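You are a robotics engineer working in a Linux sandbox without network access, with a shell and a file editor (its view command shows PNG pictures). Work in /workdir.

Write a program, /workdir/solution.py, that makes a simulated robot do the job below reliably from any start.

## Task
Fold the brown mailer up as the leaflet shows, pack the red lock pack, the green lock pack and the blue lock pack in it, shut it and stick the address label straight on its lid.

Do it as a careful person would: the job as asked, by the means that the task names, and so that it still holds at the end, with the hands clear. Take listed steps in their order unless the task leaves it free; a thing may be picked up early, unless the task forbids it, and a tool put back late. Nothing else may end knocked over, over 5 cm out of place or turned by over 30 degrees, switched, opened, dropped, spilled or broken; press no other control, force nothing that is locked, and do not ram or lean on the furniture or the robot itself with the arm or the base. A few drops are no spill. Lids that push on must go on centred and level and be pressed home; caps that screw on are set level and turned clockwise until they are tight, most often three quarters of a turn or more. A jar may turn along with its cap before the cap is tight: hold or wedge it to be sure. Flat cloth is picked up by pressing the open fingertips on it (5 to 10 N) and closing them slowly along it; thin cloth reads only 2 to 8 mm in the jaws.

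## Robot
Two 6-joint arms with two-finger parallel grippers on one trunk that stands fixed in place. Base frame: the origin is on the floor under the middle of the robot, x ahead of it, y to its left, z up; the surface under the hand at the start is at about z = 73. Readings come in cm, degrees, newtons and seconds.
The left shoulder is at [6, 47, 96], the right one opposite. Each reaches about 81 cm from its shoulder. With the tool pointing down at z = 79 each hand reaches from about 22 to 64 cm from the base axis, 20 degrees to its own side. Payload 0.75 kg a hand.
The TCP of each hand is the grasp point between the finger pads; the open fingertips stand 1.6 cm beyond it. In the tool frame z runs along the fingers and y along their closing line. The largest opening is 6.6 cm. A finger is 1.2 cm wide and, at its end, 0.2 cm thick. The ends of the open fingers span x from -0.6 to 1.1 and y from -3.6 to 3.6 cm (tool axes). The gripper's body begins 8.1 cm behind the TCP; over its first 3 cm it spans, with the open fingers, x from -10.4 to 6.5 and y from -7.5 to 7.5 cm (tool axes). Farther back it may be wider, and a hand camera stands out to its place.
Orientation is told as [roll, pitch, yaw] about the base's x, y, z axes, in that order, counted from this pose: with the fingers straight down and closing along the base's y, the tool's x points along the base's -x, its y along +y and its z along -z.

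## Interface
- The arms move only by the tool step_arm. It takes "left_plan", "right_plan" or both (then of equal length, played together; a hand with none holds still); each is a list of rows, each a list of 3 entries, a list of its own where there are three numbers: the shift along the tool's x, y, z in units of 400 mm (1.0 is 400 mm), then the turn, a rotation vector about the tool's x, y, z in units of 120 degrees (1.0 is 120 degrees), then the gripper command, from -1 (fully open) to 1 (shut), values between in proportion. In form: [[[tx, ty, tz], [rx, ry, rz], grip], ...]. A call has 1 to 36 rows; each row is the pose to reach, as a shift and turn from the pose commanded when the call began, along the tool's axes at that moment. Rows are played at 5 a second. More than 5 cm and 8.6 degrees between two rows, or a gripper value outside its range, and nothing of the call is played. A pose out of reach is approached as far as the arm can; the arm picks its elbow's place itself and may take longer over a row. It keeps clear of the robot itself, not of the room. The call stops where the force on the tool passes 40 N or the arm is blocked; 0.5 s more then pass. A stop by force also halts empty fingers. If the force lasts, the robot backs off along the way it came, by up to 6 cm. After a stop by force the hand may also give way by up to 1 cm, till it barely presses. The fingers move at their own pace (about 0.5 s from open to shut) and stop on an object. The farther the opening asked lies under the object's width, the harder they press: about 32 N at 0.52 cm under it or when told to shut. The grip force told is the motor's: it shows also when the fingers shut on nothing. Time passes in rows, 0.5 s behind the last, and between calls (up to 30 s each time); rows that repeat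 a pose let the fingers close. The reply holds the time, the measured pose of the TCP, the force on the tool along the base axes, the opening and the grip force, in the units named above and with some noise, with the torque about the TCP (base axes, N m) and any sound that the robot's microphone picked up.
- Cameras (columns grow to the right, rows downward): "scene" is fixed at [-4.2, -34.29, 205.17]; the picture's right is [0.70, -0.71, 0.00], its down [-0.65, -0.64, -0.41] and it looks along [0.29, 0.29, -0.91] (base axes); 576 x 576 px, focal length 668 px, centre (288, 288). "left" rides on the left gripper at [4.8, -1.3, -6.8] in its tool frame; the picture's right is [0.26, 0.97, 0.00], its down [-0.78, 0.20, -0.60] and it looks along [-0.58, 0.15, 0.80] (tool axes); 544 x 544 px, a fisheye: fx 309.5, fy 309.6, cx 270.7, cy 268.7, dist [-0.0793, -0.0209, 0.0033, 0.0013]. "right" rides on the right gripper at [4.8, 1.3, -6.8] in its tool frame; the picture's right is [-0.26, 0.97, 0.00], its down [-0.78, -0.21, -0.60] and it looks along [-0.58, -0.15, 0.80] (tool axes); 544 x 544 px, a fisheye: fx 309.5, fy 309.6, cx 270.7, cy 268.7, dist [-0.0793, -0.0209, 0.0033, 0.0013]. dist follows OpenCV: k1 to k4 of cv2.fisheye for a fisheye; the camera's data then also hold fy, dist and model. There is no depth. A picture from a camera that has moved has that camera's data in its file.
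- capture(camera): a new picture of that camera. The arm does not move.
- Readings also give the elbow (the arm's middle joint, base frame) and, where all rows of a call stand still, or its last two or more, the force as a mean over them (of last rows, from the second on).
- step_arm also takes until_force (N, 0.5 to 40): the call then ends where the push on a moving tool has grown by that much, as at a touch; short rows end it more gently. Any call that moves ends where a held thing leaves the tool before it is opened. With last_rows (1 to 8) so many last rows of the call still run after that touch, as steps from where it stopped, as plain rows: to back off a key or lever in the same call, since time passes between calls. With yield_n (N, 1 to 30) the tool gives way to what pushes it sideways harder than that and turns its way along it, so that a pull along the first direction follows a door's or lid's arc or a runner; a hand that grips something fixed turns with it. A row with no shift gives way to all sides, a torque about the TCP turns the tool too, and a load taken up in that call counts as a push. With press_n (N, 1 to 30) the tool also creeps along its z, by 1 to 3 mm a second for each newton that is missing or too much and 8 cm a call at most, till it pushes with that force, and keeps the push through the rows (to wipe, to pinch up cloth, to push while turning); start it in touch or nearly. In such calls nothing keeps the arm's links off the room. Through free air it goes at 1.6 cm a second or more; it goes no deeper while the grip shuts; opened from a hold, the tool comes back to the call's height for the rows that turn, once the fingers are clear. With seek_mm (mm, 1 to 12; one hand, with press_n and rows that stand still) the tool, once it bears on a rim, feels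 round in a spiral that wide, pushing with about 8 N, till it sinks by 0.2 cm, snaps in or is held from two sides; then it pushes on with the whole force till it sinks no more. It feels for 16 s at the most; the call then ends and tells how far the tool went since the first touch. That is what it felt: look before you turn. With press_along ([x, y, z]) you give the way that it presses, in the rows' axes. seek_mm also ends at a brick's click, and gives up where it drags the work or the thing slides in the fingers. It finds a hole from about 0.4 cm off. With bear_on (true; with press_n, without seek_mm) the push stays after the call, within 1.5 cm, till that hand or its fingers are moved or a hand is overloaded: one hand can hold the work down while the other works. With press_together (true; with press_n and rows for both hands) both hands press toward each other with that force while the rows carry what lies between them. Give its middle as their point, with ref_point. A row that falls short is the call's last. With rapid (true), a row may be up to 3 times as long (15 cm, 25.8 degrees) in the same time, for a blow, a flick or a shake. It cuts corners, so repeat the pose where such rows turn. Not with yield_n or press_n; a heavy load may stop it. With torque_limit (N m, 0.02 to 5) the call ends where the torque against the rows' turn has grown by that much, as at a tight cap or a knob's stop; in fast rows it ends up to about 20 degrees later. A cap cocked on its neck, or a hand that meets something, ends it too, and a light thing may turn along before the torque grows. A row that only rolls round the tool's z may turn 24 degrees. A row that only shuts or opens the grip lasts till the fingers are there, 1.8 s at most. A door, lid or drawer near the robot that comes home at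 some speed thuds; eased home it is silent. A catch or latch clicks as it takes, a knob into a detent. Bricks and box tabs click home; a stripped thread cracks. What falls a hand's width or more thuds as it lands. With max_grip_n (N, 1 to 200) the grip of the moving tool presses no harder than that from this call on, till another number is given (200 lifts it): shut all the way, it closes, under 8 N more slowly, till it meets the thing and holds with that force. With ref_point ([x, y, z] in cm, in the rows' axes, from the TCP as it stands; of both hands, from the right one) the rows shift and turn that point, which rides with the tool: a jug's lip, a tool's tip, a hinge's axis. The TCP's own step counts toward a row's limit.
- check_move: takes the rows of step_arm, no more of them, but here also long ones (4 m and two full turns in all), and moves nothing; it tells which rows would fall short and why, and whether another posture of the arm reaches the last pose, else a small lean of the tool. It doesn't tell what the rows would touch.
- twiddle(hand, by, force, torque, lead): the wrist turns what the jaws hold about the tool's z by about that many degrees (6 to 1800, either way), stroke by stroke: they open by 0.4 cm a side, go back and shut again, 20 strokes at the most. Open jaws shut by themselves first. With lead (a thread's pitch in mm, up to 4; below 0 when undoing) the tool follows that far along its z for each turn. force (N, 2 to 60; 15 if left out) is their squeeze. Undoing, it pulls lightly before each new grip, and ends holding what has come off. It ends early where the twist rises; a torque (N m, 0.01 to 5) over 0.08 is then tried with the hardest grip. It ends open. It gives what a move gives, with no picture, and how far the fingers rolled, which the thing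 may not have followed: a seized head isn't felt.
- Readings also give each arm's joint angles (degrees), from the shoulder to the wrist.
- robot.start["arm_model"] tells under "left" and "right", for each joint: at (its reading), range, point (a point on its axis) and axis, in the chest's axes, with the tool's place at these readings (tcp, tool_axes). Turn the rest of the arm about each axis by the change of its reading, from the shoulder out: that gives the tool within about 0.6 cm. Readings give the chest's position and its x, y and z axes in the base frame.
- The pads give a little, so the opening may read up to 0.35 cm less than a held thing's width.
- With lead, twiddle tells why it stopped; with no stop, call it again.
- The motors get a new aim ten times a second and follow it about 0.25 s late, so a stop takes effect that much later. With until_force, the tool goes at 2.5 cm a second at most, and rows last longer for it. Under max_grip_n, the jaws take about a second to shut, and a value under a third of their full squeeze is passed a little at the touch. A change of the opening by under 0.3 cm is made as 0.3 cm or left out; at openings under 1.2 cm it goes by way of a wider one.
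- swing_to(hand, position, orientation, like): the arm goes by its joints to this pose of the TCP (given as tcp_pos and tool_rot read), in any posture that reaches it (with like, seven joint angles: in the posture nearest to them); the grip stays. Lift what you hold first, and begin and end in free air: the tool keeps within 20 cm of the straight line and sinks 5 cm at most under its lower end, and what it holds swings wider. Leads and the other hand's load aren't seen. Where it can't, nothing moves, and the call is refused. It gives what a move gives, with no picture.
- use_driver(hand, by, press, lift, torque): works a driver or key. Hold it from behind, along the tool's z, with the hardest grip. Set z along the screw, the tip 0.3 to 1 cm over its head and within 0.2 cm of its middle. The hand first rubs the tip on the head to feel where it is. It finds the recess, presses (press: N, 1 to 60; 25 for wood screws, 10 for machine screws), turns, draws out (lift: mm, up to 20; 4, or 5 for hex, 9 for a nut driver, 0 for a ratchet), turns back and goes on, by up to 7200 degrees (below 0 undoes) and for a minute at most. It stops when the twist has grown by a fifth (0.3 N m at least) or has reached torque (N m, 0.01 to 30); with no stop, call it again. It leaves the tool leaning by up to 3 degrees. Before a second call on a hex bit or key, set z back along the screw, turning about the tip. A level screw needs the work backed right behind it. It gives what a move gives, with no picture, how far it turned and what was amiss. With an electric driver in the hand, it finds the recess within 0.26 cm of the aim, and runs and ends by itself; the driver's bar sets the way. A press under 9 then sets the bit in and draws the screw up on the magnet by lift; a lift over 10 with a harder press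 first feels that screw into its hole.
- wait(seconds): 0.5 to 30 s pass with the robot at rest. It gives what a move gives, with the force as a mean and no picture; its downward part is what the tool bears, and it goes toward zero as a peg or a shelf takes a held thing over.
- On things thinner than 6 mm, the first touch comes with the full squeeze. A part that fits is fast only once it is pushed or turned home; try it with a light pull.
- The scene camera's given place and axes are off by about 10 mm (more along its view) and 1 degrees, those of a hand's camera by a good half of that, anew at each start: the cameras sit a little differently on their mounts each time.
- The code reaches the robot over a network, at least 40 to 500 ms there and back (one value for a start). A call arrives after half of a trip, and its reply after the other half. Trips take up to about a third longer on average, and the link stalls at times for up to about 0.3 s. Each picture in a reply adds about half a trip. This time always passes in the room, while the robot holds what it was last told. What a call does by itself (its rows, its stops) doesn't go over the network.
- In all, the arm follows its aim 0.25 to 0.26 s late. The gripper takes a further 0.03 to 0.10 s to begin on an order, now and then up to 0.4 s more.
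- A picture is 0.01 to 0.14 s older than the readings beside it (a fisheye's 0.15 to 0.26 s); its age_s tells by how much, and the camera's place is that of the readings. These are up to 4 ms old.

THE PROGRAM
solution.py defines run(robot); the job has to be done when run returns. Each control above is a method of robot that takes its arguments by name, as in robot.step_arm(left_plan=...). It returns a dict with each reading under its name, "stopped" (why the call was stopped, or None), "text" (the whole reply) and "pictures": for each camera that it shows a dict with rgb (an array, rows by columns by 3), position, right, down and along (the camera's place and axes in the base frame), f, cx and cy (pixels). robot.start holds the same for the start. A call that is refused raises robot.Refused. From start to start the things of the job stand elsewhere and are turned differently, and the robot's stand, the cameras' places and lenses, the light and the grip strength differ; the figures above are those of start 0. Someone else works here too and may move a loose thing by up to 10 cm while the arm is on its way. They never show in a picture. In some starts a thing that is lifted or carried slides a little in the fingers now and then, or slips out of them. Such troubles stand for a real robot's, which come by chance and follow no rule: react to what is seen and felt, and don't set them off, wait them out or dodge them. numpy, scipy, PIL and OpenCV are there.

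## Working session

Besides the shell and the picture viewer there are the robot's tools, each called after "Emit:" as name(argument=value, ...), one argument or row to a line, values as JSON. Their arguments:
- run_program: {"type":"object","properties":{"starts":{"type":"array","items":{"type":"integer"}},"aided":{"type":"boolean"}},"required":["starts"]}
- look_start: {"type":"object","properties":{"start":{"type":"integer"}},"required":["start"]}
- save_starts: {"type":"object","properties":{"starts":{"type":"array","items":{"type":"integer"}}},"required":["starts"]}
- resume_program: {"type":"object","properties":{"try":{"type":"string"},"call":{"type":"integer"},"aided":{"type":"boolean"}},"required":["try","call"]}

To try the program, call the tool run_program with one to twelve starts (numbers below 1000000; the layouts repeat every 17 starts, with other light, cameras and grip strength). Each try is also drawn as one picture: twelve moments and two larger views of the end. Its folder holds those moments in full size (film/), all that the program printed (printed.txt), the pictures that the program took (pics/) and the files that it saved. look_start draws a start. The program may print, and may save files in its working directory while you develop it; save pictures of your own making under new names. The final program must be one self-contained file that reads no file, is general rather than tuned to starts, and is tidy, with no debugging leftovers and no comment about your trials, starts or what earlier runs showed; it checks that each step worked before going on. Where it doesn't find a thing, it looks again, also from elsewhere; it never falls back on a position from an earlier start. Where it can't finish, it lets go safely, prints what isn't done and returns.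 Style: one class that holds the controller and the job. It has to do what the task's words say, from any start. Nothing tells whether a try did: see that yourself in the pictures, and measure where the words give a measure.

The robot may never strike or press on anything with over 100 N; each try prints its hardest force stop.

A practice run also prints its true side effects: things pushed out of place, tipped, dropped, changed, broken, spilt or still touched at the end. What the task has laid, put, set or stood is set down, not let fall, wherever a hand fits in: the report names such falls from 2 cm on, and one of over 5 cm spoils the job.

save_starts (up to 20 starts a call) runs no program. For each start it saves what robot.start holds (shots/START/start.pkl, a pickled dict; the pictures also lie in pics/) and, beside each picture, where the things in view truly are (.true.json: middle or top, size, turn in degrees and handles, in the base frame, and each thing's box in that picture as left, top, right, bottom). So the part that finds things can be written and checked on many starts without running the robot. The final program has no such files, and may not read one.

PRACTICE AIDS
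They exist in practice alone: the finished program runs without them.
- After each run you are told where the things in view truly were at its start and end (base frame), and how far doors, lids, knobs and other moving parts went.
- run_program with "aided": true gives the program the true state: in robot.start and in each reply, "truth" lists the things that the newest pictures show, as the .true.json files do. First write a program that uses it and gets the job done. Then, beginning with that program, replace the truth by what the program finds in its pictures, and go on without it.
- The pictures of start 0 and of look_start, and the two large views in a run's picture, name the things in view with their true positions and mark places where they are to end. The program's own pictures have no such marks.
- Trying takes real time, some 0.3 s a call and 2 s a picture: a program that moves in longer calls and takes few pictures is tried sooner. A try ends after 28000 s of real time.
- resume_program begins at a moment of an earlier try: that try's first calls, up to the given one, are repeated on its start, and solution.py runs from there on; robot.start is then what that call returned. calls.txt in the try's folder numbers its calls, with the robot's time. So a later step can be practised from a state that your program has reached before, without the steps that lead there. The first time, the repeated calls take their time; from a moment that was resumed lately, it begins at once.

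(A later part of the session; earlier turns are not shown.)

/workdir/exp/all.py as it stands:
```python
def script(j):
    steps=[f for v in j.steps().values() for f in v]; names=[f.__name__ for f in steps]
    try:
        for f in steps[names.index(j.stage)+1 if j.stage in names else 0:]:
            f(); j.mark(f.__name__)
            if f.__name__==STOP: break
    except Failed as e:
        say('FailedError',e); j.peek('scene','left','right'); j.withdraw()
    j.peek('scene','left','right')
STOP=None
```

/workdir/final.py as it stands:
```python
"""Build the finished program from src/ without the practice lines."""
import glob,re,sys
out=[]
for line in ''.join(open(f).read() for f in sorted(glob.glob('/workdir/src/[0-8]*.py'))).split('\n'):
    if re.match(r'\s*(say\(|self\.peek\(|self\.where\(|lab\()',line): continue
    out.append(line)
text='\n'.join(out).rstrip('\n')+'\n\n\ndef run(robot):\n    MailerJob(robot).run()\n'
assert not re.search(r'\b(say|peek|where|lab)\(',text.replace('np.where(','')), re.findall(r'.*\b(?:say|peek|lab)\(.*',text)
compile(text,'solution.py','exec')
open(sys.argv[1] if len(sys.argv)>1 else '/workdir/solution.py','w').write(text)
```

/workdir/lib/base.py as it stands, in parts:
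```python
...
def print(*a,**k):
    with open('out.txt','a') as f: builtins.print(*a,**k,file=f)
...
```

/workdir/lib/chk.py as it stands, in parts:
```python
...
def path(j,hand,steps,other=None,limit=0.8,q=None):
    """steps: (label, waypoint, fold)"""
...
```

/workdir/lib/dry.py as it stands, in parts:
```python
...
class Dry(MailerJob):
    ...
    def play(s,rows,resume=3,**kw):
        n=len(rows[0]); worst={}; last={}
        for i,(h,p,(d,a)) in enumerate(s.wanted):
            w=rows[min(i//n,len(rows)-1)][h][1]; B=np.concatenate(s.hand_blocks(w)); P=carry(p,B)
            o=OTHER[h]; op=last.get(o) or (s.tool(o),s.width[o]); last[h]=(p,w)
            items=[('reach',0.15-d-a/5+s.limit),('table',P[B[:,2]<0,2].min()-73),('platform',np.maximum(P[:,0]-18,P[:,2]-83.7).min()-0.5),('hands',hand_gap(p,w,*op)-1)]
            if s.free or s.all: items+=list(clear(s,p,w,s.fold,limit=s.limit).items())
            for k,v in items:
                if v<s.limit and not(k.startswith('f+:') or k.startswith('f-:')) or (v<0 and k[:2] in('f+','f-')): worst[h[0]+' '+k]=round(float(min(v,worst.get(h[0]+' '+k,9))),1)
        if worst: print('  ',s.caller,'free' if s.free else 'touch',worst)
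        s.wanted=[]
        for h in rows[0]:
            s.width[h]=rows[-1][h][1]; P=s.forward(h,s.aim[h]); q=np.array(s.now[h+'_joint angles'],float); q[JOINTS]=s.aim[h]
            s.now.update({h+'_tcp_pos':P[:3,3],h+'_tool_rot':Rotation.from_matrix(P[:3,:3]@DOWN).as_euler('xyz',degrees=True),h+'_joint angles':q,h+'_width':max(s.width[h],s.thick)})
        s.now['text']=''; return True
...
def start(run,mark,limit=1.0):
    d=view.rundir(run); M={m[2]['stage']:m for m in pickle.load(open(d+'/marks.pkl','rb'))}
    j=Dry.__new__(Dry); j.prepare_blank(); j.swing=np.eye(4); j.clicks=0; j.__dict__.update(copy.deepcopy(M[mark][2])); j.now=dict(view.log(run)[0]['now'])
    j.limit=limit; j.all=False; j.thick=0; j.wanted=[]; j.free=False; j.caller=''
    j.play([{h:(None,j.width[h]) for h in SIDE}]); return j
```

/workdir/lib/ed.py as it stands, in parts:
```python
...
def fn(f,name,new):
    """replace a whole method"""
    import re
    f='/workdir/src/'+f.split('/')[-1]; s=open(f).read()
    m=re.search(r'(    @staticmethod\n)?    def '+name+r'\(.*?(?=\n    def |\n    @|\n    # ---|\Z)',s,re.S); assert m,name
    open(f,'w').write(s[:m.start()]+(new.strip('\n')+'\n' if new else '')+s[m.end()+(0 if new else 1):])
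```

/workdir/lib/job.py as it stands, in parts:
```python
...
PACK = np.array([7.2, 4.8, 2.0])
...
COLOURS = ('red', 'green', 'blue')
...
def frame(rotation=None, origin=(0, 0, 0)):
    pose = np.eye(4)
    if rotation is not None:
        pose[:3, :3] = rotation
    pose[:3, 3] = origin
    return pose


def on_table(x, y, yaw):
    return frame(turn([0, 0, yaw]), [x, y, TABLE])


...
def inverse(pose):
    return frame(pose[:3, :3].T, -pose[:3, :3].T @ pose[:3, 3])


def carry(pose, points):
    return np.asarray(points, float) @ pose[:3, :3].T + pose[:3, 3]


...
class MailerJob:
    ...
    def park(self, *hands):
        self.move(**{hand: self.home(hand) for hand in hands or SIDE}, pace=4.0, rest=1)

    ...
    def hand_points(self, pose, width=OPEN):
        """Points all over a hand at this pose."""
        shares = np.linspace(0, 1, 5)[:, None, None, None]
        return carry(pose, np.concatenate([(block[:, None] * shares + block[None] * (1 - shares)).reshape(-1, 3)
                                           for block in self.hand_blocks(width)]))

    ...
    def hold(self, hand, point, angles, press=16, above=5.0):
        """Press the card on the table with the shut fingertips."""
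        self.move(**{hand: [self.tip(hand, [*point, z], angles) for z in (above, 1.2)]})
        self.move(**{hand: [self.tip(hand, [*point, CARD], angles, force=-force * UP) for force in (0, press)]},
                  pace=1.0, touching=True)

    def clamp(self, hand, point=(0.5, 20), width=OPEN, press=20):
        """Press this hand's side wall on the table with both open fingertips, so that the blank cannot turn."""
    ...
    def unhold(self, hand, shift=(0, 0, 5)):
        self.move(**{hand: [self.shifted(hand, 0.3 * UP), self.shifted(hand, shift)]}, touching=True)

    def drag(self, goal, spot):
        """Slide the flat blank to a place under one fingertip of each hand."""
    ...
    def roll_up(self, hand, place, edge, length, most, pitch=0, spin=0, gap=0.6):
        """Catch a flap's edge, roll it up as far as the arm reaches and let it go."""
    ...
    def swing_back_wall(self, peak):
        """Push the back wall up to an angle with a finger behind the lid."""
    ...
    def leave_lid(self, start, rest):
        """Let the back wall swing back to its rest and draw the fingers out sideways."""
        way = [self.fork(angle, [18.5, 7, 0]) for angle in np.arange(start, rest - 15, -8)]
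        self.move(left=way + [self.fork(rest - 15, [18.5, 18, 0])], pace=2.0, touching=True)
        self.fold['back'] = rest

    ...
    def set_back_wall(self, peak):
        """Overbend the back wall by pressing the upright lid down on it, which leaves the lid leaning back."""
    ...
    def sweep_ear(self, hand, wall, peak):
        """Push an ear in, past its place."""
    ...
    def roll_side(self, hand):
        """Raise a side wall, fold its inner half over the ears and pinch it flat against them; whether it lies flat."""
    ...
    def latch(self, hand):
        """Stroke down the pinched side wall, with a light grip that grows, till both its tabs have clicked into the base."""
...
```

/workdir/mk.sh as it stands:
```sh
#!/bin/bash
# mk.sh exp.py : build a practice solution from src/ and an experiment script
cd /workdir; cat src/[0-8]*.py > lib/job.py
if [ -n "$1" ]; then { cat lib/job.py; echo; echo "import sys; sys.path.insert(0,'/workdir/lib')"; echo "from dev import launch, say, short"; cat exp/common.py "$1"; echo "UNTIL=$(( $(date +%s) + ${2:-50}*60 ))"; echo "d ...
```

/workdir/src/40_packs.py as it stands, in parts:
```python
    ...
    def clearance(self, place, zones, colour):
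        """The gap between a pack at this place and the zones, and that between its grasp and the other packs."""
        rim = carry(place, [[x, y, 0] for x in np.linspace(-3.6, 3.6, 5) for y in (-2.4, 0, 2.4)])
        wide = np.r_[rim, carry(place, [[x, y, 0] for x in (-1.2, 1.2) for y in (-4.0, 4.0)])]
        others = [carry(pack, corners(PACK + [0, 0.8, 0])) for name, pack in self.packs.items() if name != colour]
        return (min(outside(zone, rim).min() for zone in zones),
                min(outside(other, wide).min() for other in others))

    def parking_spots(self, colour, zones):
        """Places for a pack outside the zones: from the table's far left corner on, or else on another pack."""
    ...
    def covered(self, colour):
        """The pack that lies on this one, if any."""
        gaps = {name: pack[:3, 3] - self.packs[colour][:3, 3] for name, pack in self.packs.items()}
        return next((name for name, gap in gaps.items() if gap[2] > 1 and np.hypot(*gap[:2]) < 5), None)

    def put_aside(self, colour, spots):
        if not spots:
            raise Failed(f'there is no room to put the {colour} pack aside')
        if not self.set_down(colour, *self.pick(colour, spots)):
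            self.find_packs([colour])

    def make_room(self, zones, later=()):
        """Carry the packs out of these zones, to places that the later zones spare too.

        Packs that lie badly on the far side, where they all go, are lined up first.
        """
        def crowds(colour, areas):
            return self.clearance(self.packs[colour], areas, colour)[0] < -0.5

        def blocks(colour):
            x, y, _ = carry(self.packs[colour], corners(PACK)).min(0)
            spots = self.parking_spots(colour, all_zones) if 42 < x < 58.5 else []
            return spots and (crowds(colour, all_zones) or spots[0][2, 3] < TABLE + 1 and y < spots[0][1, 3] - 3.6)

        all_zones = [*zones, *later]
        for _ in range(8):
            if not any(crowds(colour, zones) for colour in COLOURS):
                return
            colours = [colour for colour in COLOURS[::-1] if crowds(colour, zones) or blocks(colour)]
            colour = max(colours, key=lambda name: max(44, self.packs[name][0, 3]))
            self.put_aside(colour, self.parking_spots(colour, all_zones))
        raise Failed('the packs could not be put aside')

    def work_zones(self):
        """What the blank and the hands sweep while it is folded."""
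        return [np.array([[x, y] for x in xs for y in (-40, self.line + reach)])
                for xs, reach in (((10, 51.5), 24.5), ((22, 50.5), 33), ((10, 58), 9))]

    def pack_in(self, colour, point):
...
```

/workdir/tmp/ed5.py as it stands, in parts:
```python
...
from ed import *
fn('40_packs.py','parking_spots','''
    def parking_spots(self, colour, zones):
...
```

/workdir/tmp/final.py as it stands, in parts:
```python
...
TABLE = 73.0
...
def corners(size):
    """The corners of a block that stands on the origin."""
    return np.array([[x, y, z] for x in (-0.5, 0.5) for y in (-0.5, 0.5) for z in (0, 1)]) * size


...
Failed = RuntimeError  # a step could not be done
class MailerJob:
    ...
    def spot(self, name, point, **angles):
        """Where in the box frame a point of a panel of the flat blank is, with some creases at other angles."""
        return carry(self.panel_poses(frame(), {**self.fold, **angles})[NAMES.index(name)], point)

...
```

```bash
cd /workdir; python3 - <<'EOF'
s=open('/workdir/lib/dry.py').read()
s=s.replace("            if s.free or s.all:","""            if s.piles:
                HP=s.hand_points(p,w)
                for c,pk in s.packs.items():
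                    q=np.abs(carry(inverse(pk),HP)-[0,0,1])-PACK/2; items.append(('pack '+c,float((np.linalg.norm(np.maximum(q,0),axis=1)+np.minimum(q.max(1),0)).min())-1))
                items.append(('leaflet',float(np.maximum(60.5+0.3*(HP[:,2]-73)-HP[:,0],HP[:,1]-20).min())))
            if s.free or s.all:""").replace("j.swing=np.eye(4);","j.swing=np.eye(4); j.piles=False;")
open('/workdir/lib/dry.py','w').write(s)
EOF
cat > tmp/e16.py <<'EOF'
import sys; sys.path.insert(0,'/workdir/lib')
import dry
from dry import *
class R:
    def __init__(s,j): s.j=j
    def wait(s,seconds): return s.j.now
for lm in (18.6,23.3,27):
    print('#### leftmost',lm)
    def st(mark,x,**fold):
        j=dry.start('95_22',mark); j.piles=True; j.robot=R(j); j.leftmost=lm; j.line=min(1,lm-19.5); j.box=on_table(x,j.line,0); j.fold.update(fold)
        j.packs={c:frame(None,[0,0,2*k])@on_table(55.8,lm,0) for k,c in enumerate(COLOURS[:2])}; j.packs['blue']=frame(None,[0,0,4])@on_table(55.8,lm,0)
        return j
    j=st('clear_table',27.7); j.thick=5; j.roll_up('left',j.box,(19.9,13.6),5.4,44,pitch=-22); j.thick=0; j.park(); j.fold['left wing']=14; j.swing_back_wall(95); j.leave_lid(95,52); j.park()
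    j=st('raise_lid',27.7); j.drag(on_table(37.5,j.line,0),(1,18.5)); j.park(); j.hold('left', (3.5, 3.6), (26, 5, -78), 15); j.unhold('left',(0,4,10)); j.park()
    j=st('fold_front',37.5); j.drag(on_table(29.5,j.line,0),(1,18.5)); j.park(); j.clamp('right'); j.set_back_wall(167); j.unhold('right'); j.park()
    j=st('fold_back',29.5); j.drag(on_table(37.5,j.line,0),(1,18.5)); j.park(); j.thick=5; j.roll_up('left',j.box,(-0.8, 22.55), 6.25, 44, pitch=-6, spin=180, gap=0.45); j.thick=0; j.park()
    j=st('open_sides',37.5); j.sweep_ear('left','front',150); j.sweep_ear('left','back',150); j.park()
    j=st('fold_left_ears',37.5); j.thick=0.8; j.roll_side('left'); j.latch('left'); j.park()
EOF
python3 tmp/e16.py 2>&1 | cut -c1-200
```

```text
#### leftmost 18.6
   swing_back_wall:1227 touch {'l pack blue': 0.0, 'l pack green': 1.0}
   swing_back_wall:1227 touch {'l pack blue': 0.9}
   sweep_ear:1321 free {'l platform': 0.3}
   sweep_ear:1321 free {'l pack blue': -0.2, 'l pack green': -0.1, 'l rail:Lwing': -0.0}
   sweep_ear:1322 touch {'l pack green': 0.6, 'l pack blue': -1.4}
   <module>:18 free {'r f-:front': -0.7, 'r f-:Rfront ear': -0.9, 'r s-:front': 0.8, 'r s-:Rfront ear': 0.5}
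#### leftmost 23.3
   swing_back_wall:1220 free {'l pack blue': 0.3}
   swing_back_wall:1227 touch {'l pack blue': 0.0}
   swing_back_wall:1227 touch {'l pack blue': 0.9}
   sweep_ear:1321 free {'l platform': 0.3}
   sweep_ear:1321 free {'l pack green': 0.0, 'l pack blue': -0.2, 'l pack red': 0.4, 'l rail:Lwing': -0.0}
   sweep_ear:1322 touch {'l pack red': 0.9, 'l pack green': 0.6, 'l pack blue': -1.4}
   <module>:18 free {'r f-:front': -0.7, 'r f-:Rfront ear': -0.9, 'r s-:front': 0.8, 'r s-:Rfront ear': 0.5}
#### leftmost 27
   swing_back_wall:1220 free {'l pack blue': 0.3}
   swing_back_wall:1227 touch {'l pack blue': 0.1}
   swing_back_wall:1224 free {'l pack blue': 0.9}
   swing_back_wall:1227 touch {'l pack blue': 0.9}
   sweep_ear:1321 free {'l platform': 0.3}
   sweep_ear:1321 free {'l pack blue': 0.0, 'l pack green': 0.0, 'l pack red': 0.4, 'l rail:Lwing': -0.0}
   sweep_ear:1322 touch {'l pack red': 0.9, 'l pack green': 0.7, 'l pack blue': 0.7}
   <module>:18 free {'r f-:front': -0.7, 'r f-:Rfront ear': -0.9, 'r s-:front': 0.8, 'r s-:Rfront ear': 0.5}
```

```bash
cd /workdir; cat > tmp/ed6.py <<'EOF'
import sys,re; sys.path.insert(0,'/workdir/lib')
from ed import *
fn('40_packs.py','make_room','''
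    def make_room(self, zones, later=()):
        """Carry the packs out of these zones, to places that the later zones spare too.

        Packs that lie badly on the far side, where they all go, are lined up first, and no pile is left higher than need be.
        """
        def crowds(colour, areas):
            return self.clearance(self.packs[colour], areas, colour)[0] < -0.5

        def free_ground(colour):
            return [spot[1, 3] for spot in self.parking_spots(colour, all_zones) if spot[2, 3] < TABLE + 1]

        def blocks(colour):
            x, y, _ = carry(self.packs[colour], corners(PACK)).min(0)
            return 42 < x < 58.5 and (crowds(colour, all_zones) or y + 3.6 < max(free_ground(colour), default=y))

        all_zones = [*zones, *later]
        for _ in range(8):
            urgent = [colour for colour in COLOURS
                      if crowds(colour, zones) or self.packs[colour][2, 3] > TABLE + 3 and free_ground(colour)]
            if not urgent:
                return
            colours = [colour for colour in COLOURS[::-1] if (colour in urgent or blocks(colour)) and not self.covered(colour)]
            colour = max(colours or urgent, key=lambda name: max(44, self.packs[name][0, 3]))
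            self.put_aside(colour, self.parking_spots(colour, all_zones))
        raise Failed('the packs could not be put aside')
''')
EOF
python3 tmp/ed6.py && ./mk.sh; python3 tmp/e15.py | sed 's/ st0.0//g; s/ lf-[0-9.]*//g' | cut -c1-230; python3 final.py tmp/final.py && python3 -m pyflakes tmp/final.py; ./mk.sh exp/all.py 65
```

```text
0 27 b[50 16]>[55.8 27.2 73. ]0 (180, 0)|r[24 25]>[55.8 20.2 73. ]180 (0, 25)|DRAG|g[34 27]>[55.8 13.2 73. ]0 (180, -12)|DRAG stay [] 0.5
1 28 b[52 28]>[55.8 27.7 73. ]0 (180, 0)|g[31 28]>[55.8 20.7 73. ]0 (180, 0)|r[43 16]>[55.8 27.7 75. ]0 (180, 0)|DRAG|DRAG stay [] 1.2
2 29 DRAG|g[52 22]>[55.8 28.6 73. ]0 (180, 0)|b[36 29]>[55.8 21.6 73. ]0 (180, 0)|r[39 19]>[55.8 14.6 73. ]0 (180, 0)|DRAG stay [] 0.2
3 21 b[57 14]>[55.8 20.9 73. ]180 (0, 12)|g[29 21]>[55.8 13.9 73. ]0 (180, 0)|r[32 11]>[55.8 20.9 75. ]180 (0, 0)|DRAG|DRAG stay [] 1.0
4 27 b[46 15]>[55.8 26.7 73. ]0 (180, 0)|g[38 25]>[55.8 19.7 73. ]0 (180, 0)|DRAG|r[26 27]>[55.8 12.7 73. ]180 (0, 12)|DRAG stay [] 0.6
5 31 b[48 22]>[55.8 31.  73. ]0 (0, 0)|r[28 30]>[55.8 24.  73. ]180 (0, 0)|DRAG|g[39 31]>[55.8 17.  73. ]0 (180, 0)|DRAG stay [] 0.2
6 28 DRAG|g[60 28]>[55.8 28.5 73. ]180 (0, 25)|b[52 14]>[55.8 21.5 73. ]0 (180, 0)|r[33 27]>[55.8 14.5 73. ]0 (180, 0)|DRAG stay [] 0.3
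7 23 b[51 11]>[55.8 23.3 73. ]0 (180, 0)|g[46 23]>[55.8 23.3 75. ]0 (180, 0)|r[28 18]>[55.8 23.3 77. ]0 (180, 12)|DRAG|r[56 23]>[55.8 16.3 73. ]0 (180, 0)|DRAG stay [] 1.5
8 24 b[48 14]>[55.8 24.  73. ]0 (180, 0)|r[32 23]>[55.8 17.  73. ]0 (180, 0)|DRAG|DRAG stay [('g', 64, 24)] 0.1
9 26 b[57 16]>[55.8 25.9 73. ]0 (180, -25) lf1.4|g[50 16]>[55.8 25.9 75. ]0 (180, 0)|r[32 26]>[55.8 25.9 77. ]0 (180, 0)|DRAG|r[56 26]>[55.8 18.9 73. ]0 (180, 0)|DRAG stay [] 1.6
10 18 r[28 18]>[55.8 16.7 73. ]180 (0, 12)|DRAG|g[42 16]>[55.8 16.7 75. ]180 (0, 0)|DRAG stay [('b', 64, 18)] 0.3
11 32 r[53 19]>[55.8 24.5 73. ]0 (180, 0)|g[26 32]>[55.8 16.  73. ]0 (180, -35) st1.4|DRAG|DRAG stay [('b', 58, 32)] 0.3
12 26 DRAG|b[52 18]>[55.8 26.5 73. ]0 (180, 0)|g[41 25]>[55.8 19.5 73. ]0 (180, 0)|r[30 26]>[55.8 26.5 75. ]0 (180, 0)|DRAG stay [] 0.5
13 23 g[31 22]>[55.8 22.8 73. ]180 (0, 0)|r[21 23]>[55.8 14.8 73. ]0 (180, -25) st5.2|DRAG|b[41 22]>[55.8 22.8 75. ]180 (0, 0)|DRAG stay [] 0.6
14 21 b[58 20]>[55.8 20.6 73. ]180 (0, 25)|r[46 10]>[55.8 13.6 73. ]0 (180, 0) st0.2|DRAG|g[41 21]>[55.8 20.6 75. ]180 (0, 0)|DRAG stay [] 0.8
15 19 b[56 18]>[55.8 18.6 73. ]0 (180, 0) lf0.9|g[46 19]>[55.8 18.6 75. ]0 (180, 0)|r[27 17]>[55.8 18.6 77. ]0 (180, -35) st1.3|DRAG|r[56 19]>[55.8 11.6 73. ]0 (180, -12)|DRAG stay [] 1.7
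16 25 g[52 20]>[55.8 25.1 73. ]0 (180, 0)|b[38 21]>[55.8 18.1 73. ]0 (180, 0)|r[26 25]>[55.8 25.1 75. ]0 (180, -12)|DRAG|DRAG stay [] 0.6
python3.13: No module named pyflakes
```

Emit:
run_program(
  starts=[34,35,37,40,41,42,43,44,45,47,48,49],
  aided=true,
)

```text
start 34: the program ran to its end; ended at 178 s after 107 calls; force stops 1, the hardest at 40 N; side effects: none; picture: runs/097_start34/film.png
truly, at the start (base frame, cm): brown mailer middle [25.6, -6.6, 73.1], turned -99.0 degrees; red lock pack middle [24.1, 25.1, 74.0], turned -94.0 degrees; brown mailer inside top [26.0, -6.7, 73.3], turned -99.0 degrees; green lock pack middle [34.4, 27.2, 74.0], turned 88.0 degrees; blue lock pack middle [49.9, 16.1, 74.0], turned -44.0 degrees; address label middle [45.3, -35.6, 80.5], turned -74.0 degrees; brown mailer back wall middle [34.5, -8.0, 73.1], turned to -0.0 degrees (shut 90.0, open 0.0); brown mailer front wall middle [16.7, -5.2, 73.1], turned to 0.0 degrees (shut 90.0, open 0.0); brown mailer right outer wall middle [23.6, -19.0, 73.1], turned to -0.0 degrees (shut 90.0, open 0.0); brown mailer left inner wall middle [28.5, 12.6, 73.1], turned to 0.0 degrees (shut 90.0, open 0.0); brown mailer right back ear middle [32.6, -19.5, 73.1], turned to 0.0 degrees (shut 90.0, open 0.0); brown mailer left wall top middle [28.0, 9.2, 73.1], turned to 0.0 degrees (shut 90.0, open 0.0); brown mailer left outer wall middle [27.5, 5.7, 73.1], turned to -0.0 degrees (shut 90.0, open 0.0); brown mailer left back ear middle [36.2, 3.5, 73.1], turned to 0.0 degrees (shut 90.0, open 0.0); brown mailer right wall top middle [23.1, -22.4, 73.1], turned to 0.0 degrees (shut 90.0, open 0.0); brown mailer right front ear middle [15.0, -16.7, 73.1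], turned to -0.0 degrees (shut 90.0, open 0.0)
truly, at the end (base frame, cm): brown mailer middle [28.0, 0.2, 73.1], turned -90.0 degrees; red lock pack middle [58.0, 20.9, 74.0], turned 89.0 degrees; brown mailer inside top [28.4, 0.2, 73.3], turned -90.0 degrees; green lock pack middle [52.3, 17.2, 75.4], turned 85.0 degrees; blue lock pack middle [55.4, 27.7, 74.0], turned -90.0 degrees; address label middle [45.3, -35.6, 80.5], turned -74.0 degrees; brown mailer left inner wall middle [28.1, 19.6, 73.2], turned to 0.0 degrees (shut 90.0, open 0.0); brown mailer right inner wall middle [27.9, -19.2, 73.2], turned to -0.0 degrees (shut 90.0, open 0.0); brown mailer right wall top middle [27.9, -15.8, 73.2], turned to -0.0 degrees (shut 90.0, open 0.0); brown mailer left wall top middle [28.1, 16.2, 73.2], turned to 0.0 degrees (shut 90.0, open 0.0); brown mailer right back ear middle [36.9, -11.5, 73.2], turned to 0.0 degrees (shut 90.0, open 0.0); brown mailer right outer wall middle [27.9, -12.3, 73.2], turned to 0.0 degrees (shut 90.0, open 0.0); brown mailer left outer wall middle [28.1, 12.7, 73.1], turned to 0.0 degrees (shut 90.0, open 0.0); brown mailer left back ear middle [37.0, 11.8, 73.2], turned to 0.0 degrees (shut 90.0, open 0.0); brown mailer right lid wing middle [46.0, -10.4, 73.2], turned to 0.1 degrees (shut 90.0, open 0.0); brown mailer right front ear middle [19.0, -11.4, 73.2], turned to 0.0 degrees (shut 90.0, open 0.0)
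truly, parts that move: brown mailer back wall turns from 90 (shut) to 0 (open) degrees: -0 at the start, -0 to -0 on the way, -0 at the end; brown mailer front wall turns from 90 (shut) to 0 (open) degrees: 0 at the start, 0 to 0 on the way, 0 at the end; brown mailer right outer wall turns from 90 (shut) to 0 (open) degrees: -0 at the start, -0 to -0 on the way, 0 at the end; brown mailer left inner wall turns from 90 (shut) to 0 (open) degrees: 0 at the start, 0 to 0 on the way, 0 at the end; brown mailer right back ear turns from 90 (shut) to 0 (open) degrees: 0 at the start, -0.1 to 0 on the way, 0 at the end; brown mailer left wall top turns from 90 (shut) to 0 (open) degrees: 0 at the start, 0 to 0 on the way, 0 at the end; brown mailer left outer wall turns from 90 (shut) to 0 (open) degrees: -0 at the start, -0 to -0 on the way, 0 at the end; brown mailer left back ear turns from 90 (shut) to 0 (open) degrees: 0 at the start, 0 to 0 on the way, 0 at the end

start 35: the program ran to its end; ended at 921 s after 371 calls; force stops 13, the hardest at 47 N; side effects: none; picture: runs/097_start35/film.png
truly, at the start (base frame, cm): brown mailer middle [25.8, 3.1, 73.1], turned -69.0 degrees; red lock pack middle [43.1, 15.8, 74.3], turned -174.0 degrees; brown mailer inside top [26.2, 3.3, 73.3], turned -69.0 degrees; green lock pack middle [31.3, 27.7, 74.0], turned -151.0 degrees; blue lock pack middle [52.3, 27.7, 74.0], turned 166.0 degrees; address label middle [26.6, -35.8, 80.5], turned -93.0 degrees; brown mailer right wall top middle [31.7, -11.8, 73.1], turned to -0.0 degrees (shut 90.0, open 0.0); brown mailer right outer wall middle [30.4, -8.5, 73.1], turned to -0.0 degrees (shut 90.0, open 0.0); brown mailer right inner wall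 middle [32.9, -15.0, 73.1], turned to -0.0 degrees (shut 90.0, open 0.0); brown mailer right back ear middle [38.4, -4.5, 73.1], turned to 0.0 degrees (shut 90.0, open 0.0); brown mailer left lid wing middle [38.8, 19.5, 73.1], turned to 0.0 degrees (shut 90.0, open 0.0); brown mailer right front ear middle [21.8, -11.0, 73.1], turned to -0.0 degrees (shut 90.0, open 0.0); brown mailer left back ear middle [29.9, 17.2, 73.1], turned to 0.0 degrees (shut 90.0, open 0.0); brown mailer right lid wing middle [46.4, -0.1, 73.1], turned to 0.0 degrees (shut 90.0, open 0.0); brown mailer back wall middle [34.3, 6.4, 73.1], turned to -0.0 degrees (shut 90.0, open 0.0); brown mailer lid middle [42.5, 9.7, 73.1], turned to -0.0 degrees (shut 90.0, open 0.0)
truly, at the end (base frame, cm): brown mailer middle [40.3, 1.2, 73.1], turned -94.0 degrees; red lock pack middle [55.7, 27.8, 76.0], turned 91.0 degrees; brown mailer inside top [40.7, 1.2, 73.3], turned -94.0 degrees; green lock pack middle [55.5, 20.8, 74.0], turned 90.0 degrees; blue lock pack middle [55.6, 27.6, 74.0], turned 90.0 degrees; address label middle [26.6, -35.8, 80.5], turned -93.0 degrees; brown mailer left inner wall middle [41.1, 12.5, 80.7], turned to 63.9 degrees (shut 90.0, open 0.0); brown mailer right lid wing middle [50.6, -10.0, 83.9], turned to 0.1 degrees (shut 90.0, open 0.0); brown mailer left lid wing middle [51.6, 10.9, 84.2], turned to 13.2 degrees (shut 90.0, open 0.0); brown mailer left wall top middle [41.3, 14.7, 78.3], turned to 24.1 degrees (shut 90.0, open 0.0); brown mailer left back ear middle [45.2, 10.6, 76.7], turned to 74.8 degrees (shut 90.0, open 0.0); brown mailer left outer wall middle [41.1, 12.6, 75.6], turned to 49.3 degrees (shut 90.0, open 0.0); brown mailer right back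 ear middle [46.9, -10.8, 75.9], turned to -16.6 degrees (shut 90.0, open 0.0); brown mailer right inner wall middle [39.0, -18.0, 74.2], turned to 19.5 degrees (shut 90.0, open 0.0); brown mailer left front ear middle [37.7, 10.5, 76.1], turned to 87.2 degrees (shut 90.0, open 0.0); brown mailer right wall top middle [39.3, -14.7, 73.2], turned to 0.6 degrees (shut 90.0, open 0.0)
truly, parts that move: brown mailer right wall top turns from 90 (shut) to 0 (open) degrees: -0 at the start, -4.4 to 2.8 on the way, 0.6 at the end; brown mailer right outer wall turns from 90 (shut) to 0 (open) degrees: -0 at the start, -0.9 to 2.3 on the way, 0 at the end; brown mailer right inner wall turns from 90 (shut) to 0 (open) degrees: -0 at the start, -0 to 45.4 on the way, 19.5 at the end; brown mailer right back ear turns from 90 (shut) to 0 (open) degrees: 0 at the start, -38.8 to 0.1 on the way, -16.6 at the end; brown mailer left lid wing turns from 90 (shut) to 0 (open) degrees: 0 at the start, 0 to 42.9 on the way, 13.2 at the end; brown mailer right front ear turns from 90 (shut) to 0 (open) degrees: -0 at the start, -48.2 to 1.9 on the way, -7.9 at the end; brown mailer left back ear turns from 90 (shut) to 0 (open) degrees: 0 at the start, -38.8 to 121.3 on the way, 74.8 at the end; brown mailer right lid wing turns from 90 (shut) to 0 (open) degrees: 0 at the start, 0 to 0.2 on the way, 0.1 at the end

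start 37: the program ran to its end; ended at 811 s after 373 calls; force stops 14, the hardest at 52 N; side effects: none; picture: runs/097_start37/film.png
truly, at the start (base frame, cm): brown mailer middle [27.2, -11.2, 73.1], turned -68.0 degrees; red lock pack middle [32.1, 10.9, 74.0], turned -111.0 degrees; brown mailer inside top [27.6, -11.0, 73.3], turned -68.0 degrees; green lock pack middle [29.3, 20.9, 74.0], turned -160.0 degrees; blue lock pack middle [56.6, 13.8, 74.0], turned 39.0 degrees; address label middle [27.4, -43.7, 80.5], turned -74.0 degrees; brown mailer left lid wing middle [39.8, 5.5, 73.1], turned to 0.0 degrees (shut 90.0, open 0.0); brown mailer left back ear middle [31.0, 3.0, 73.1], turned to 0.0 degrees (shut 90.0, open 0.0); brown mailer right back ear middle [39.9, -18.5, 73.1], turned to 0.0 degrees (shut 90.0, open 0.0); brown mailer right outer wall middle [32.0, -22.7, 73.1], turned to -0.0 degrees (shut 90.0, open 0.0); brown mailer lid middle [43.8, -4.3, 73.1], turned to -0.0 degrees (shut 90.0, open 0.0); brown mailer right wall top middle [33.3, -25.9, 73.1], turned to 0.0 degrees (shut 90.0, open 0.0); brown mailer tuck flap middle [51.7, -1.0, 73.1], turned to -0.0 degrees (shut 90.0, open 0.0); brown mailer back wall middle [35.6, -7.7, 73.1], turned to -0.0 degrees (shut 90.0, open 0.0); brown mailer right inner wall middle [34.6, -29.1, 73.1], turned to 0.0 degrees (shut 90.0, open 0.0); brown mailer right lid wing middle [47.9, -14.0, 73.1], turned to 0.0 degrees (shut 90.0, open 0.0)
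truly, at the end (base frame, cm): brown mailer middle [39.8, 4.0, 73.1], turned -93.0 degrees; red lock pack middle [56.0, 20.2, 76.0], turned 89.0 degrees; brown mailer inside top [40.2, 4.0, 73.3], turned -93.0 degrees; green lock pack middle [55.8, 13.4, 74.0], turned -91.0 degrees; blue lock pack middle [55.9, 20.4, 74.0], turned 89.0 degrees; address label middle [27.4, -43.7, 80.5], turned -74.0 degrees; brown mailer left lid wing middle [49.8, 13.9, 84.6], turned to 16.6 degrees (shut 90.0, open 0.0); brown mailer left inner wall middle [40.4, 14.8, 80.3], turned to 71.8 degrees (shut 90.0, open 0.0); brown mailer left wall top middle [40.5, 17.4, 78.4], turned to 25.2 degrees (shut 90.0, open 0.0); brown mailer right lid wing middle [49.2, -7.1, 84.3], turned to 0.1 degrees (shut 90.0, open 0.0); brown mailer left back ear middle [44.1, 13.2, 76.5], turned to 80.7 degrees (shut 90.0, open 0.0); brown mailer left outer wall middle [40.4, 15.3, 75.6], turned to 50.8 degrees (shut 90.0, open 0.0); brown mailer left front ear middle [36.9, 13.4, 76.3], turned to 84.9 degrees (shut 90.0, open 0.0); brown mailer right inner wall middle [38.7, -15.1, 74.5], turned to 25.2 degrees (shut 90.0, open 0.0); brown mailer lid middle [49.7, 3.4, 84.2], turned to -23.7 degrees (shut 90.0, open 0.0); brown mailer tuck flap middle [54.3, 3.2, 91.4], turned to 0.2 degrees (shut 90.0, open 0.0)
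truly, parts that move: brown mailer left lid wing turns from 90 (shut) to 0 (open) degrees: 0 at the start, 0 to 50.8 on the way, 16.6 at the end; brown mailer left back ear turns from 90 (shut) to 0 (open) degrees: 0 at the start, -33.6 to 147.9 on the way, 80.7 at the end; brown mailer right back ear turns from 90 (shut) to 0 (open) degrees: 0 at the start, -33.6 to 0.2 on the way, -14.5 at the end; brown mailer right outer wall turns from 90 (shut) to 0 (open) degrees: -0 at the start, -1.1 to 2.4 on the way, 0 at the end; brown mailer lid turns from 90 (shut) to 0 (open) degrees: -0 at the start, -47.5 to 6.7 on the way, -23.7 at the end; brown mailer right wall top turns from 90 (shut) to 0 (open) degrees: 0 at the start, -1.5 to 3.1 on the way, 0.7 at the end; brown mailer tuck flap turns from 90 (shut) to 0 (open) degrees: -0 at the start, -0 to 0.3 on the way, 0.2 at the end; brown mailer back wall turns from 90 (shut) to 0 (open) degrees: -0 at the start, -0.1 to 116 on the way, 80.9 at the end

start 40: the program ran to its end; ended at 801 s after 370 calls; force stops 18, the hardest at 49 N; side effects: none; picture: runs/097_start40/film.png
truly, at the start (base frame, cm): brown mailer middle [27.4, -3.2, 73.1], turned -96.0 degrees; red lock pack middle [33.2, 27.2, 74.0], turned -103.0 degrees; brown mailer inside top [27.8, -3.2, 73.3], turned -96.0 degrees; green lock pack middle [59.7, 28.5, 74.0], turned 35.0 degrees; blue lock pack middle [52.0, 14.5, 74.0], turned 54.0 degrees; address label middle [33.4, -31.8, 80.5], turned -90.0 degrees; brown mailer right back ear middle [35.2, -15.6, 73.1], turned to 0.0 degrees (shut 90.0, open 0.0); brown mailer right lid wing middle [44.3, -15.4, 73.1], turned to 0.0 degrees (shut 90.0, open 0.0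); label feeder middle [37.2, -31.8, 76.7], turned -90.0 degrees; brown mailer back wall middle [36.4, -4.1, 73.1], turned to -0.0 degrees (shut 90.0, open 0.0); brown mailer right outer wall middle [26.2, -15.7, 73.1], turned to -0.0 degrees (shut 90.0, open 0.0); brown mailer lid middle [45.3, -4.9, 73.1], turned to -0.0 degrees (shut 90.0, open 0.0); brown mailer right wall top middle [25.9, -19.1, 73.1], turned to 0.0 degrees (shut 90.0, open 0.0); brown mailer right inner wall middle [25.5, -22.5, 73.1], turned to 0.0 degrees (shut 90.0, open 0.0); brown mailer left inner wall middle [29.3, 16.1, 73.1], turned to 0.0 degrees (shut 90.0, open 0.0); brown mailer left wall top middle [28.9, 12.7, 73.1], turned to 0.0 degrees (shut 90.0, open 0.0)
truly, at the end (base frame, cm): brown mailer middle [39.3, 2.4, 73.1], turned -92.0 degrees; red lock pack middle [55.6, 14.5, 74.0], turned -90.0 degrees; brown mailer inside top [39.7, 2.4, 73.3], turned -92.0 degrees; green lock pack middle [55.4, 28.4, 74.0], turned 90.0 degrees; blue lock pack middle [55.1, 21.6, 74.0], turned -90.0 degrees; brown mailer left lid wing middle [50.1, 12.6, 84.2], turned to 12.1 degrees (shut 90.0, open 0.0); brown mailer left inner wall middle [39.6, 13.8, 80.9], turned to 62.0 degrees (shut 90.0, open 0.0); brown mailer right lid wing middle [49.8, -8.4, 84.0], turned to 0.0 degrees (shut 90.0, open 0.0); brown mailer left wall top middle [39.7, 15.8, 78.4], turned to 22.0 degrees (shut 90.0, open 0.0); brown mailer left back ear middle [43.7, 11.9, 76.7], turned to 75.9 degrees (shut 90.0, open 0.0); brown mailer left outer wall middle [39.6, 13.8, 75.6], turned to 50.5 degrees (shut 90.0, open 0.0); brown mailer right inner wall middle [38.7, -16.9, 74.1], turned to 16.2 degrees (shut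 90.0, open 0.0); brown mailer right back ear middle [46.3, -9.3, 75.9], turned to -16.1 degrees (shut 90.0, open 0.0); brown mailer left front ear middle [36.3, 11.6, 76.1], turned to 87.6 degrees (shut 90.0, open 0.0); brown mailer right wall top middle [38.8, -13.6, 73.2], turned to 0.6 degrees (shut 90.0, open 0.0); brown mailer right front ear middle [32.1, -8.8, 76.2], turned to -22.2 degrees (shut 90.0, open 0.0)
truly, parts that move: brown mailer right back ear turns from 90 (shut) to 0 (open) degrees: 0 at the start, -38.6 to 0.1 on the way, -16.1 at the end; brown mailer right lid wing turns from 90 (shut) to 0 (open) degrees: 0 at the start, 0 to 0.1 on the way, 0 at the end; brown mailer back wall turns from 90 (shut) to 0 (open) degrees: -0 at the start, -0.1 to 99.3 on the way, 76.2 at the end; brown mailer right outer wall turns from 90 (shut) to 0 (open) degrees: -0 at the start, -0.2 to 2.4 on the way, 0 at the end; brown mailer lid turns from 90 (shut) to 0 (open) degrees: -0 at the start, -46.7 to 6.7 on the way, -22.5 at the end; brown mailer right wall top turns from 90 (shut) to 0 (open) degrees: 0 at the start, -0.4 to 3.2 on the way, 0.6 at the end; brown mailer right inner wall turns from 90 (shut) to 0 (open) degrees: 0 at the start, 0 to 41 on the way, 16.2 at the end; brown mailer left inner wall turns from 90 (shut) to 0 (open) degrees: 0 at the start, 0 to 110.6 on the way, 62 at the end

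start 41: the program ran to its end; ended at 961 s after 410 calls; force stops 13, the hardest at 41 N; side effects: none; picture: runs/097_start41/film.png
truly, at the start (base frame, cm): brown mailer middle [30.5, -5.2, 73.1], turned -53.0 degrees; red lock pack middle [28.2, 18.0, 74.0], turned -102.0 degrees; brown mailer inside top [30.8, -4.9, 73.3], turned -53.0 degrees; green lock pack middle [46.4, 23.3, 74.0], turned -79.0 degrees; blue lock pack middle [50.7, 10.7, 74.3], turned -58.0 degrees; address label middle [43.7, -37.4, 80.5], turned -71.0 degrees; brown mailer right outer wall middle [38.0, -15.2, 73.1], turned to -0.0 degrees (shut 90.0, open 0.0); brown mailer right wall top middle [40.1, -17.9, 73.1], turned to 0.0 degrees (shut 90.0, open 0.0); brown mailer right inner wall middle [42.2, -20.7, 73.1], turned to 0.0 degrees (shut 90.0, open 0.0); brown mailer right front ear middle [30.4, -19.8, 73.1], turned to -0.0 degrees (shut 90.0, open 0.0); brown mailer left lid wing middle [38.6, 14.1, 73.1], turned to 0.0 degrees (shut 90.0, open 0.0); brown mailer right back ear middle [44.6, -9.1, 73.1], turned to -0.0 degrees (shut 90.0, open 0.0); brown mailer left back ear middle [30.7, 9.5, 73.1], turned to 0.0 degrees (shut 90.0, open 0.0); brown mailer front wall middle [23.3, -10.6, 73.1], turned to 0.0 degrees (shut 90.0, open 0.0); label feeder middle [47.3, -36.2, 76.7], turned -71.0 degrees; brown mailer back wall middle [37.8, 0.3, 73.1], turned to -0.0 degrees (shut 90.0, open 0.0)
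truly, at the end (base frame, cm): brown mailer middle [39.5, 2.4, 73.1], turned -99.0 degrees; red lock pack middle [55.2, 16.1, 74.0], turned 89.0 degrees; brown mailer inside top [39.9, 2.3, 73.3], turned -99.0 degrees; green lock pack middle [55.1, 23.4, 76.0], turned 89.0 degrees; blue lock pack middle [55.2, 23.4, 74.0], turned -91.0 degrees; address label middle [43.7, -37.4, 80.5], turned -71.0 degrees; brown mailer right lid wing middle [47.8, -9.6, 84.3], turned to 0.1 degrees (shut 90.0, open 0.0); brown mailer left lid wing middle [50.6, 11.2, 84.6], turned to 14.8 degrees (shut 90.0, open 0.0); brown mailer left inner wall middle [41.1, 12.7, 79.8], turned to 72.9 degrees (shut 90.0, open 0.0); brown mailer left wall top middle [41.6, 15.5, 78.4], turned to 35.9 degrees (shut 90.0, open 0.0); brown mailer left outer wall middle [41.3, 13.5, 75.6], turned to 50.9 degrees (shut 90.0, open 0.0); brown mailer left back ear middle [44.8, 11.1, 76.6], turned to 80.7 degrees (shut 90.0, open 0.0); brown mailer right back ear middle [44.6, -10.1, 76.0], turned to -12.5 degrees (shut 90.0, open 0.0); brown mailer left front ear middle [37.7, 11.9, 76.2], turned to 87.1 degrees (shut 90.0, open 0.0); brown mailer right inner wall middle [36.5, -16.7, 74.1], turned to 17.4 degrees (shut 90.0, open 0.0); brown mailer tuck flap middle [53.8, 0.1, 91.5], turned to 0.1 degrees (shut 90.0, open 0.0)
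truly, parts that move: brown mailer right outer wall turns from 90 (shut) to 0 (open) degrees: -0 at the start, -2.7 to 2.3 on the way, 0 at the end; brown mailer right wall top turns from 90 (shut) to 0 (open) degrees: 0 at the start, -0.6 to 2.6 on the way, 0.6 at the end; brown mailer right inner wall turns from 90 (shut) to 0 (open) degrees: 0 at the start, 0 to 42.9 on the way, 17.4 at the end; brown mailer right front ear turns from 90 (shut) to 0 (open) degrees: -0 at the start, -49.6 to 2 on the way, -20.8 at the end; brown mailer left lid wing turns from 90 (shut) to 0 (open) degrees: 0 at the start, 0 to 42.3 on the way, 14.8 at the end; brown mailer right back ear turns from 90 (shut) to 0 (open) degrees: -0 at the start, -31.2 to 0.2 on the way, -12.5 at the end; brown mailer left back ear turns from 90 (shut) to 0 (open) degrees: 0 at the start, -31.2 to 144.7 on the way, 80.7 at the end; brown mailer front wall turns from 90 (shut) to 0 (open) degrees: 0 at the start, 0 to 152.3 on the way, 90.3 at the end

start 42: the program ran to its end; ended at 1209 s after 496 calls; force stops 2, the hardest at 40 N; side effects: none; picture: runs/097_start42/film.png
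truly, at the start (base frame, cm): brown mailer middle [29.6, -7.0, 73.1], turned -91.0 degrees; red lock pack middle [31.5, 23.4, 74.0], turned -171.0 degrees; brown mailer inside top [30.0, -7.0, 73.3], turned -91.0 degrees; green lock pack middle [64.4, 24.0, 74.0], turned 76.0 degrees; blue lock pack middle [48.1, 14.5, 74.0], turned -61.0 degrees; address label middle [43.5, -35.4, 80.5], turned -68.0 degrees; brown mailer left inner wall middle [29.9, 12.5, 73.1], turned to 0.0 degrees (shut 90.0, open 0.0); brown mailer left wall top middle [29.8, 9.0, 73.1], turned to 0.0 degrees (shut 90.0, open 0.0); brown mailer left back ear middle [38.7, 4.5, 73.1], turned to 0.0 degrees (shut 90.0, open 0.0); brown mailer left outer wall middle [29.8, 5.5, 73.1], turned to -0.0 degrees (shut 90.0, open 0.0); brown mailer left lid wing middle [47.7, 3.3, 73.1], turned to 0.0 degrees (shut 90.0, open 0.0); brown mailer left front ear middle [20.8, 4.8, 73.1], turned to -0.0 degrees (shut 90.0, open 0.0); brown mailer front wall middle [20.6, -6.8, 73.1], turned to 0.0 degrees (shut 90.0, open 0.0); brown mailer right outer wall middle [29.4, -19.5, 73.1], turned to -0.0 degrees (shut 90.0, open 0.0); brown mailer right front ear middle [20.5, -18.4, 73.1], turned to -0.0 degrees (shut 90.0, open 0.0); brown mailer right wall top middle [29.3, -22.9, 73.1], turned to 0.0 degrees (shut 90.0, open 0.0)
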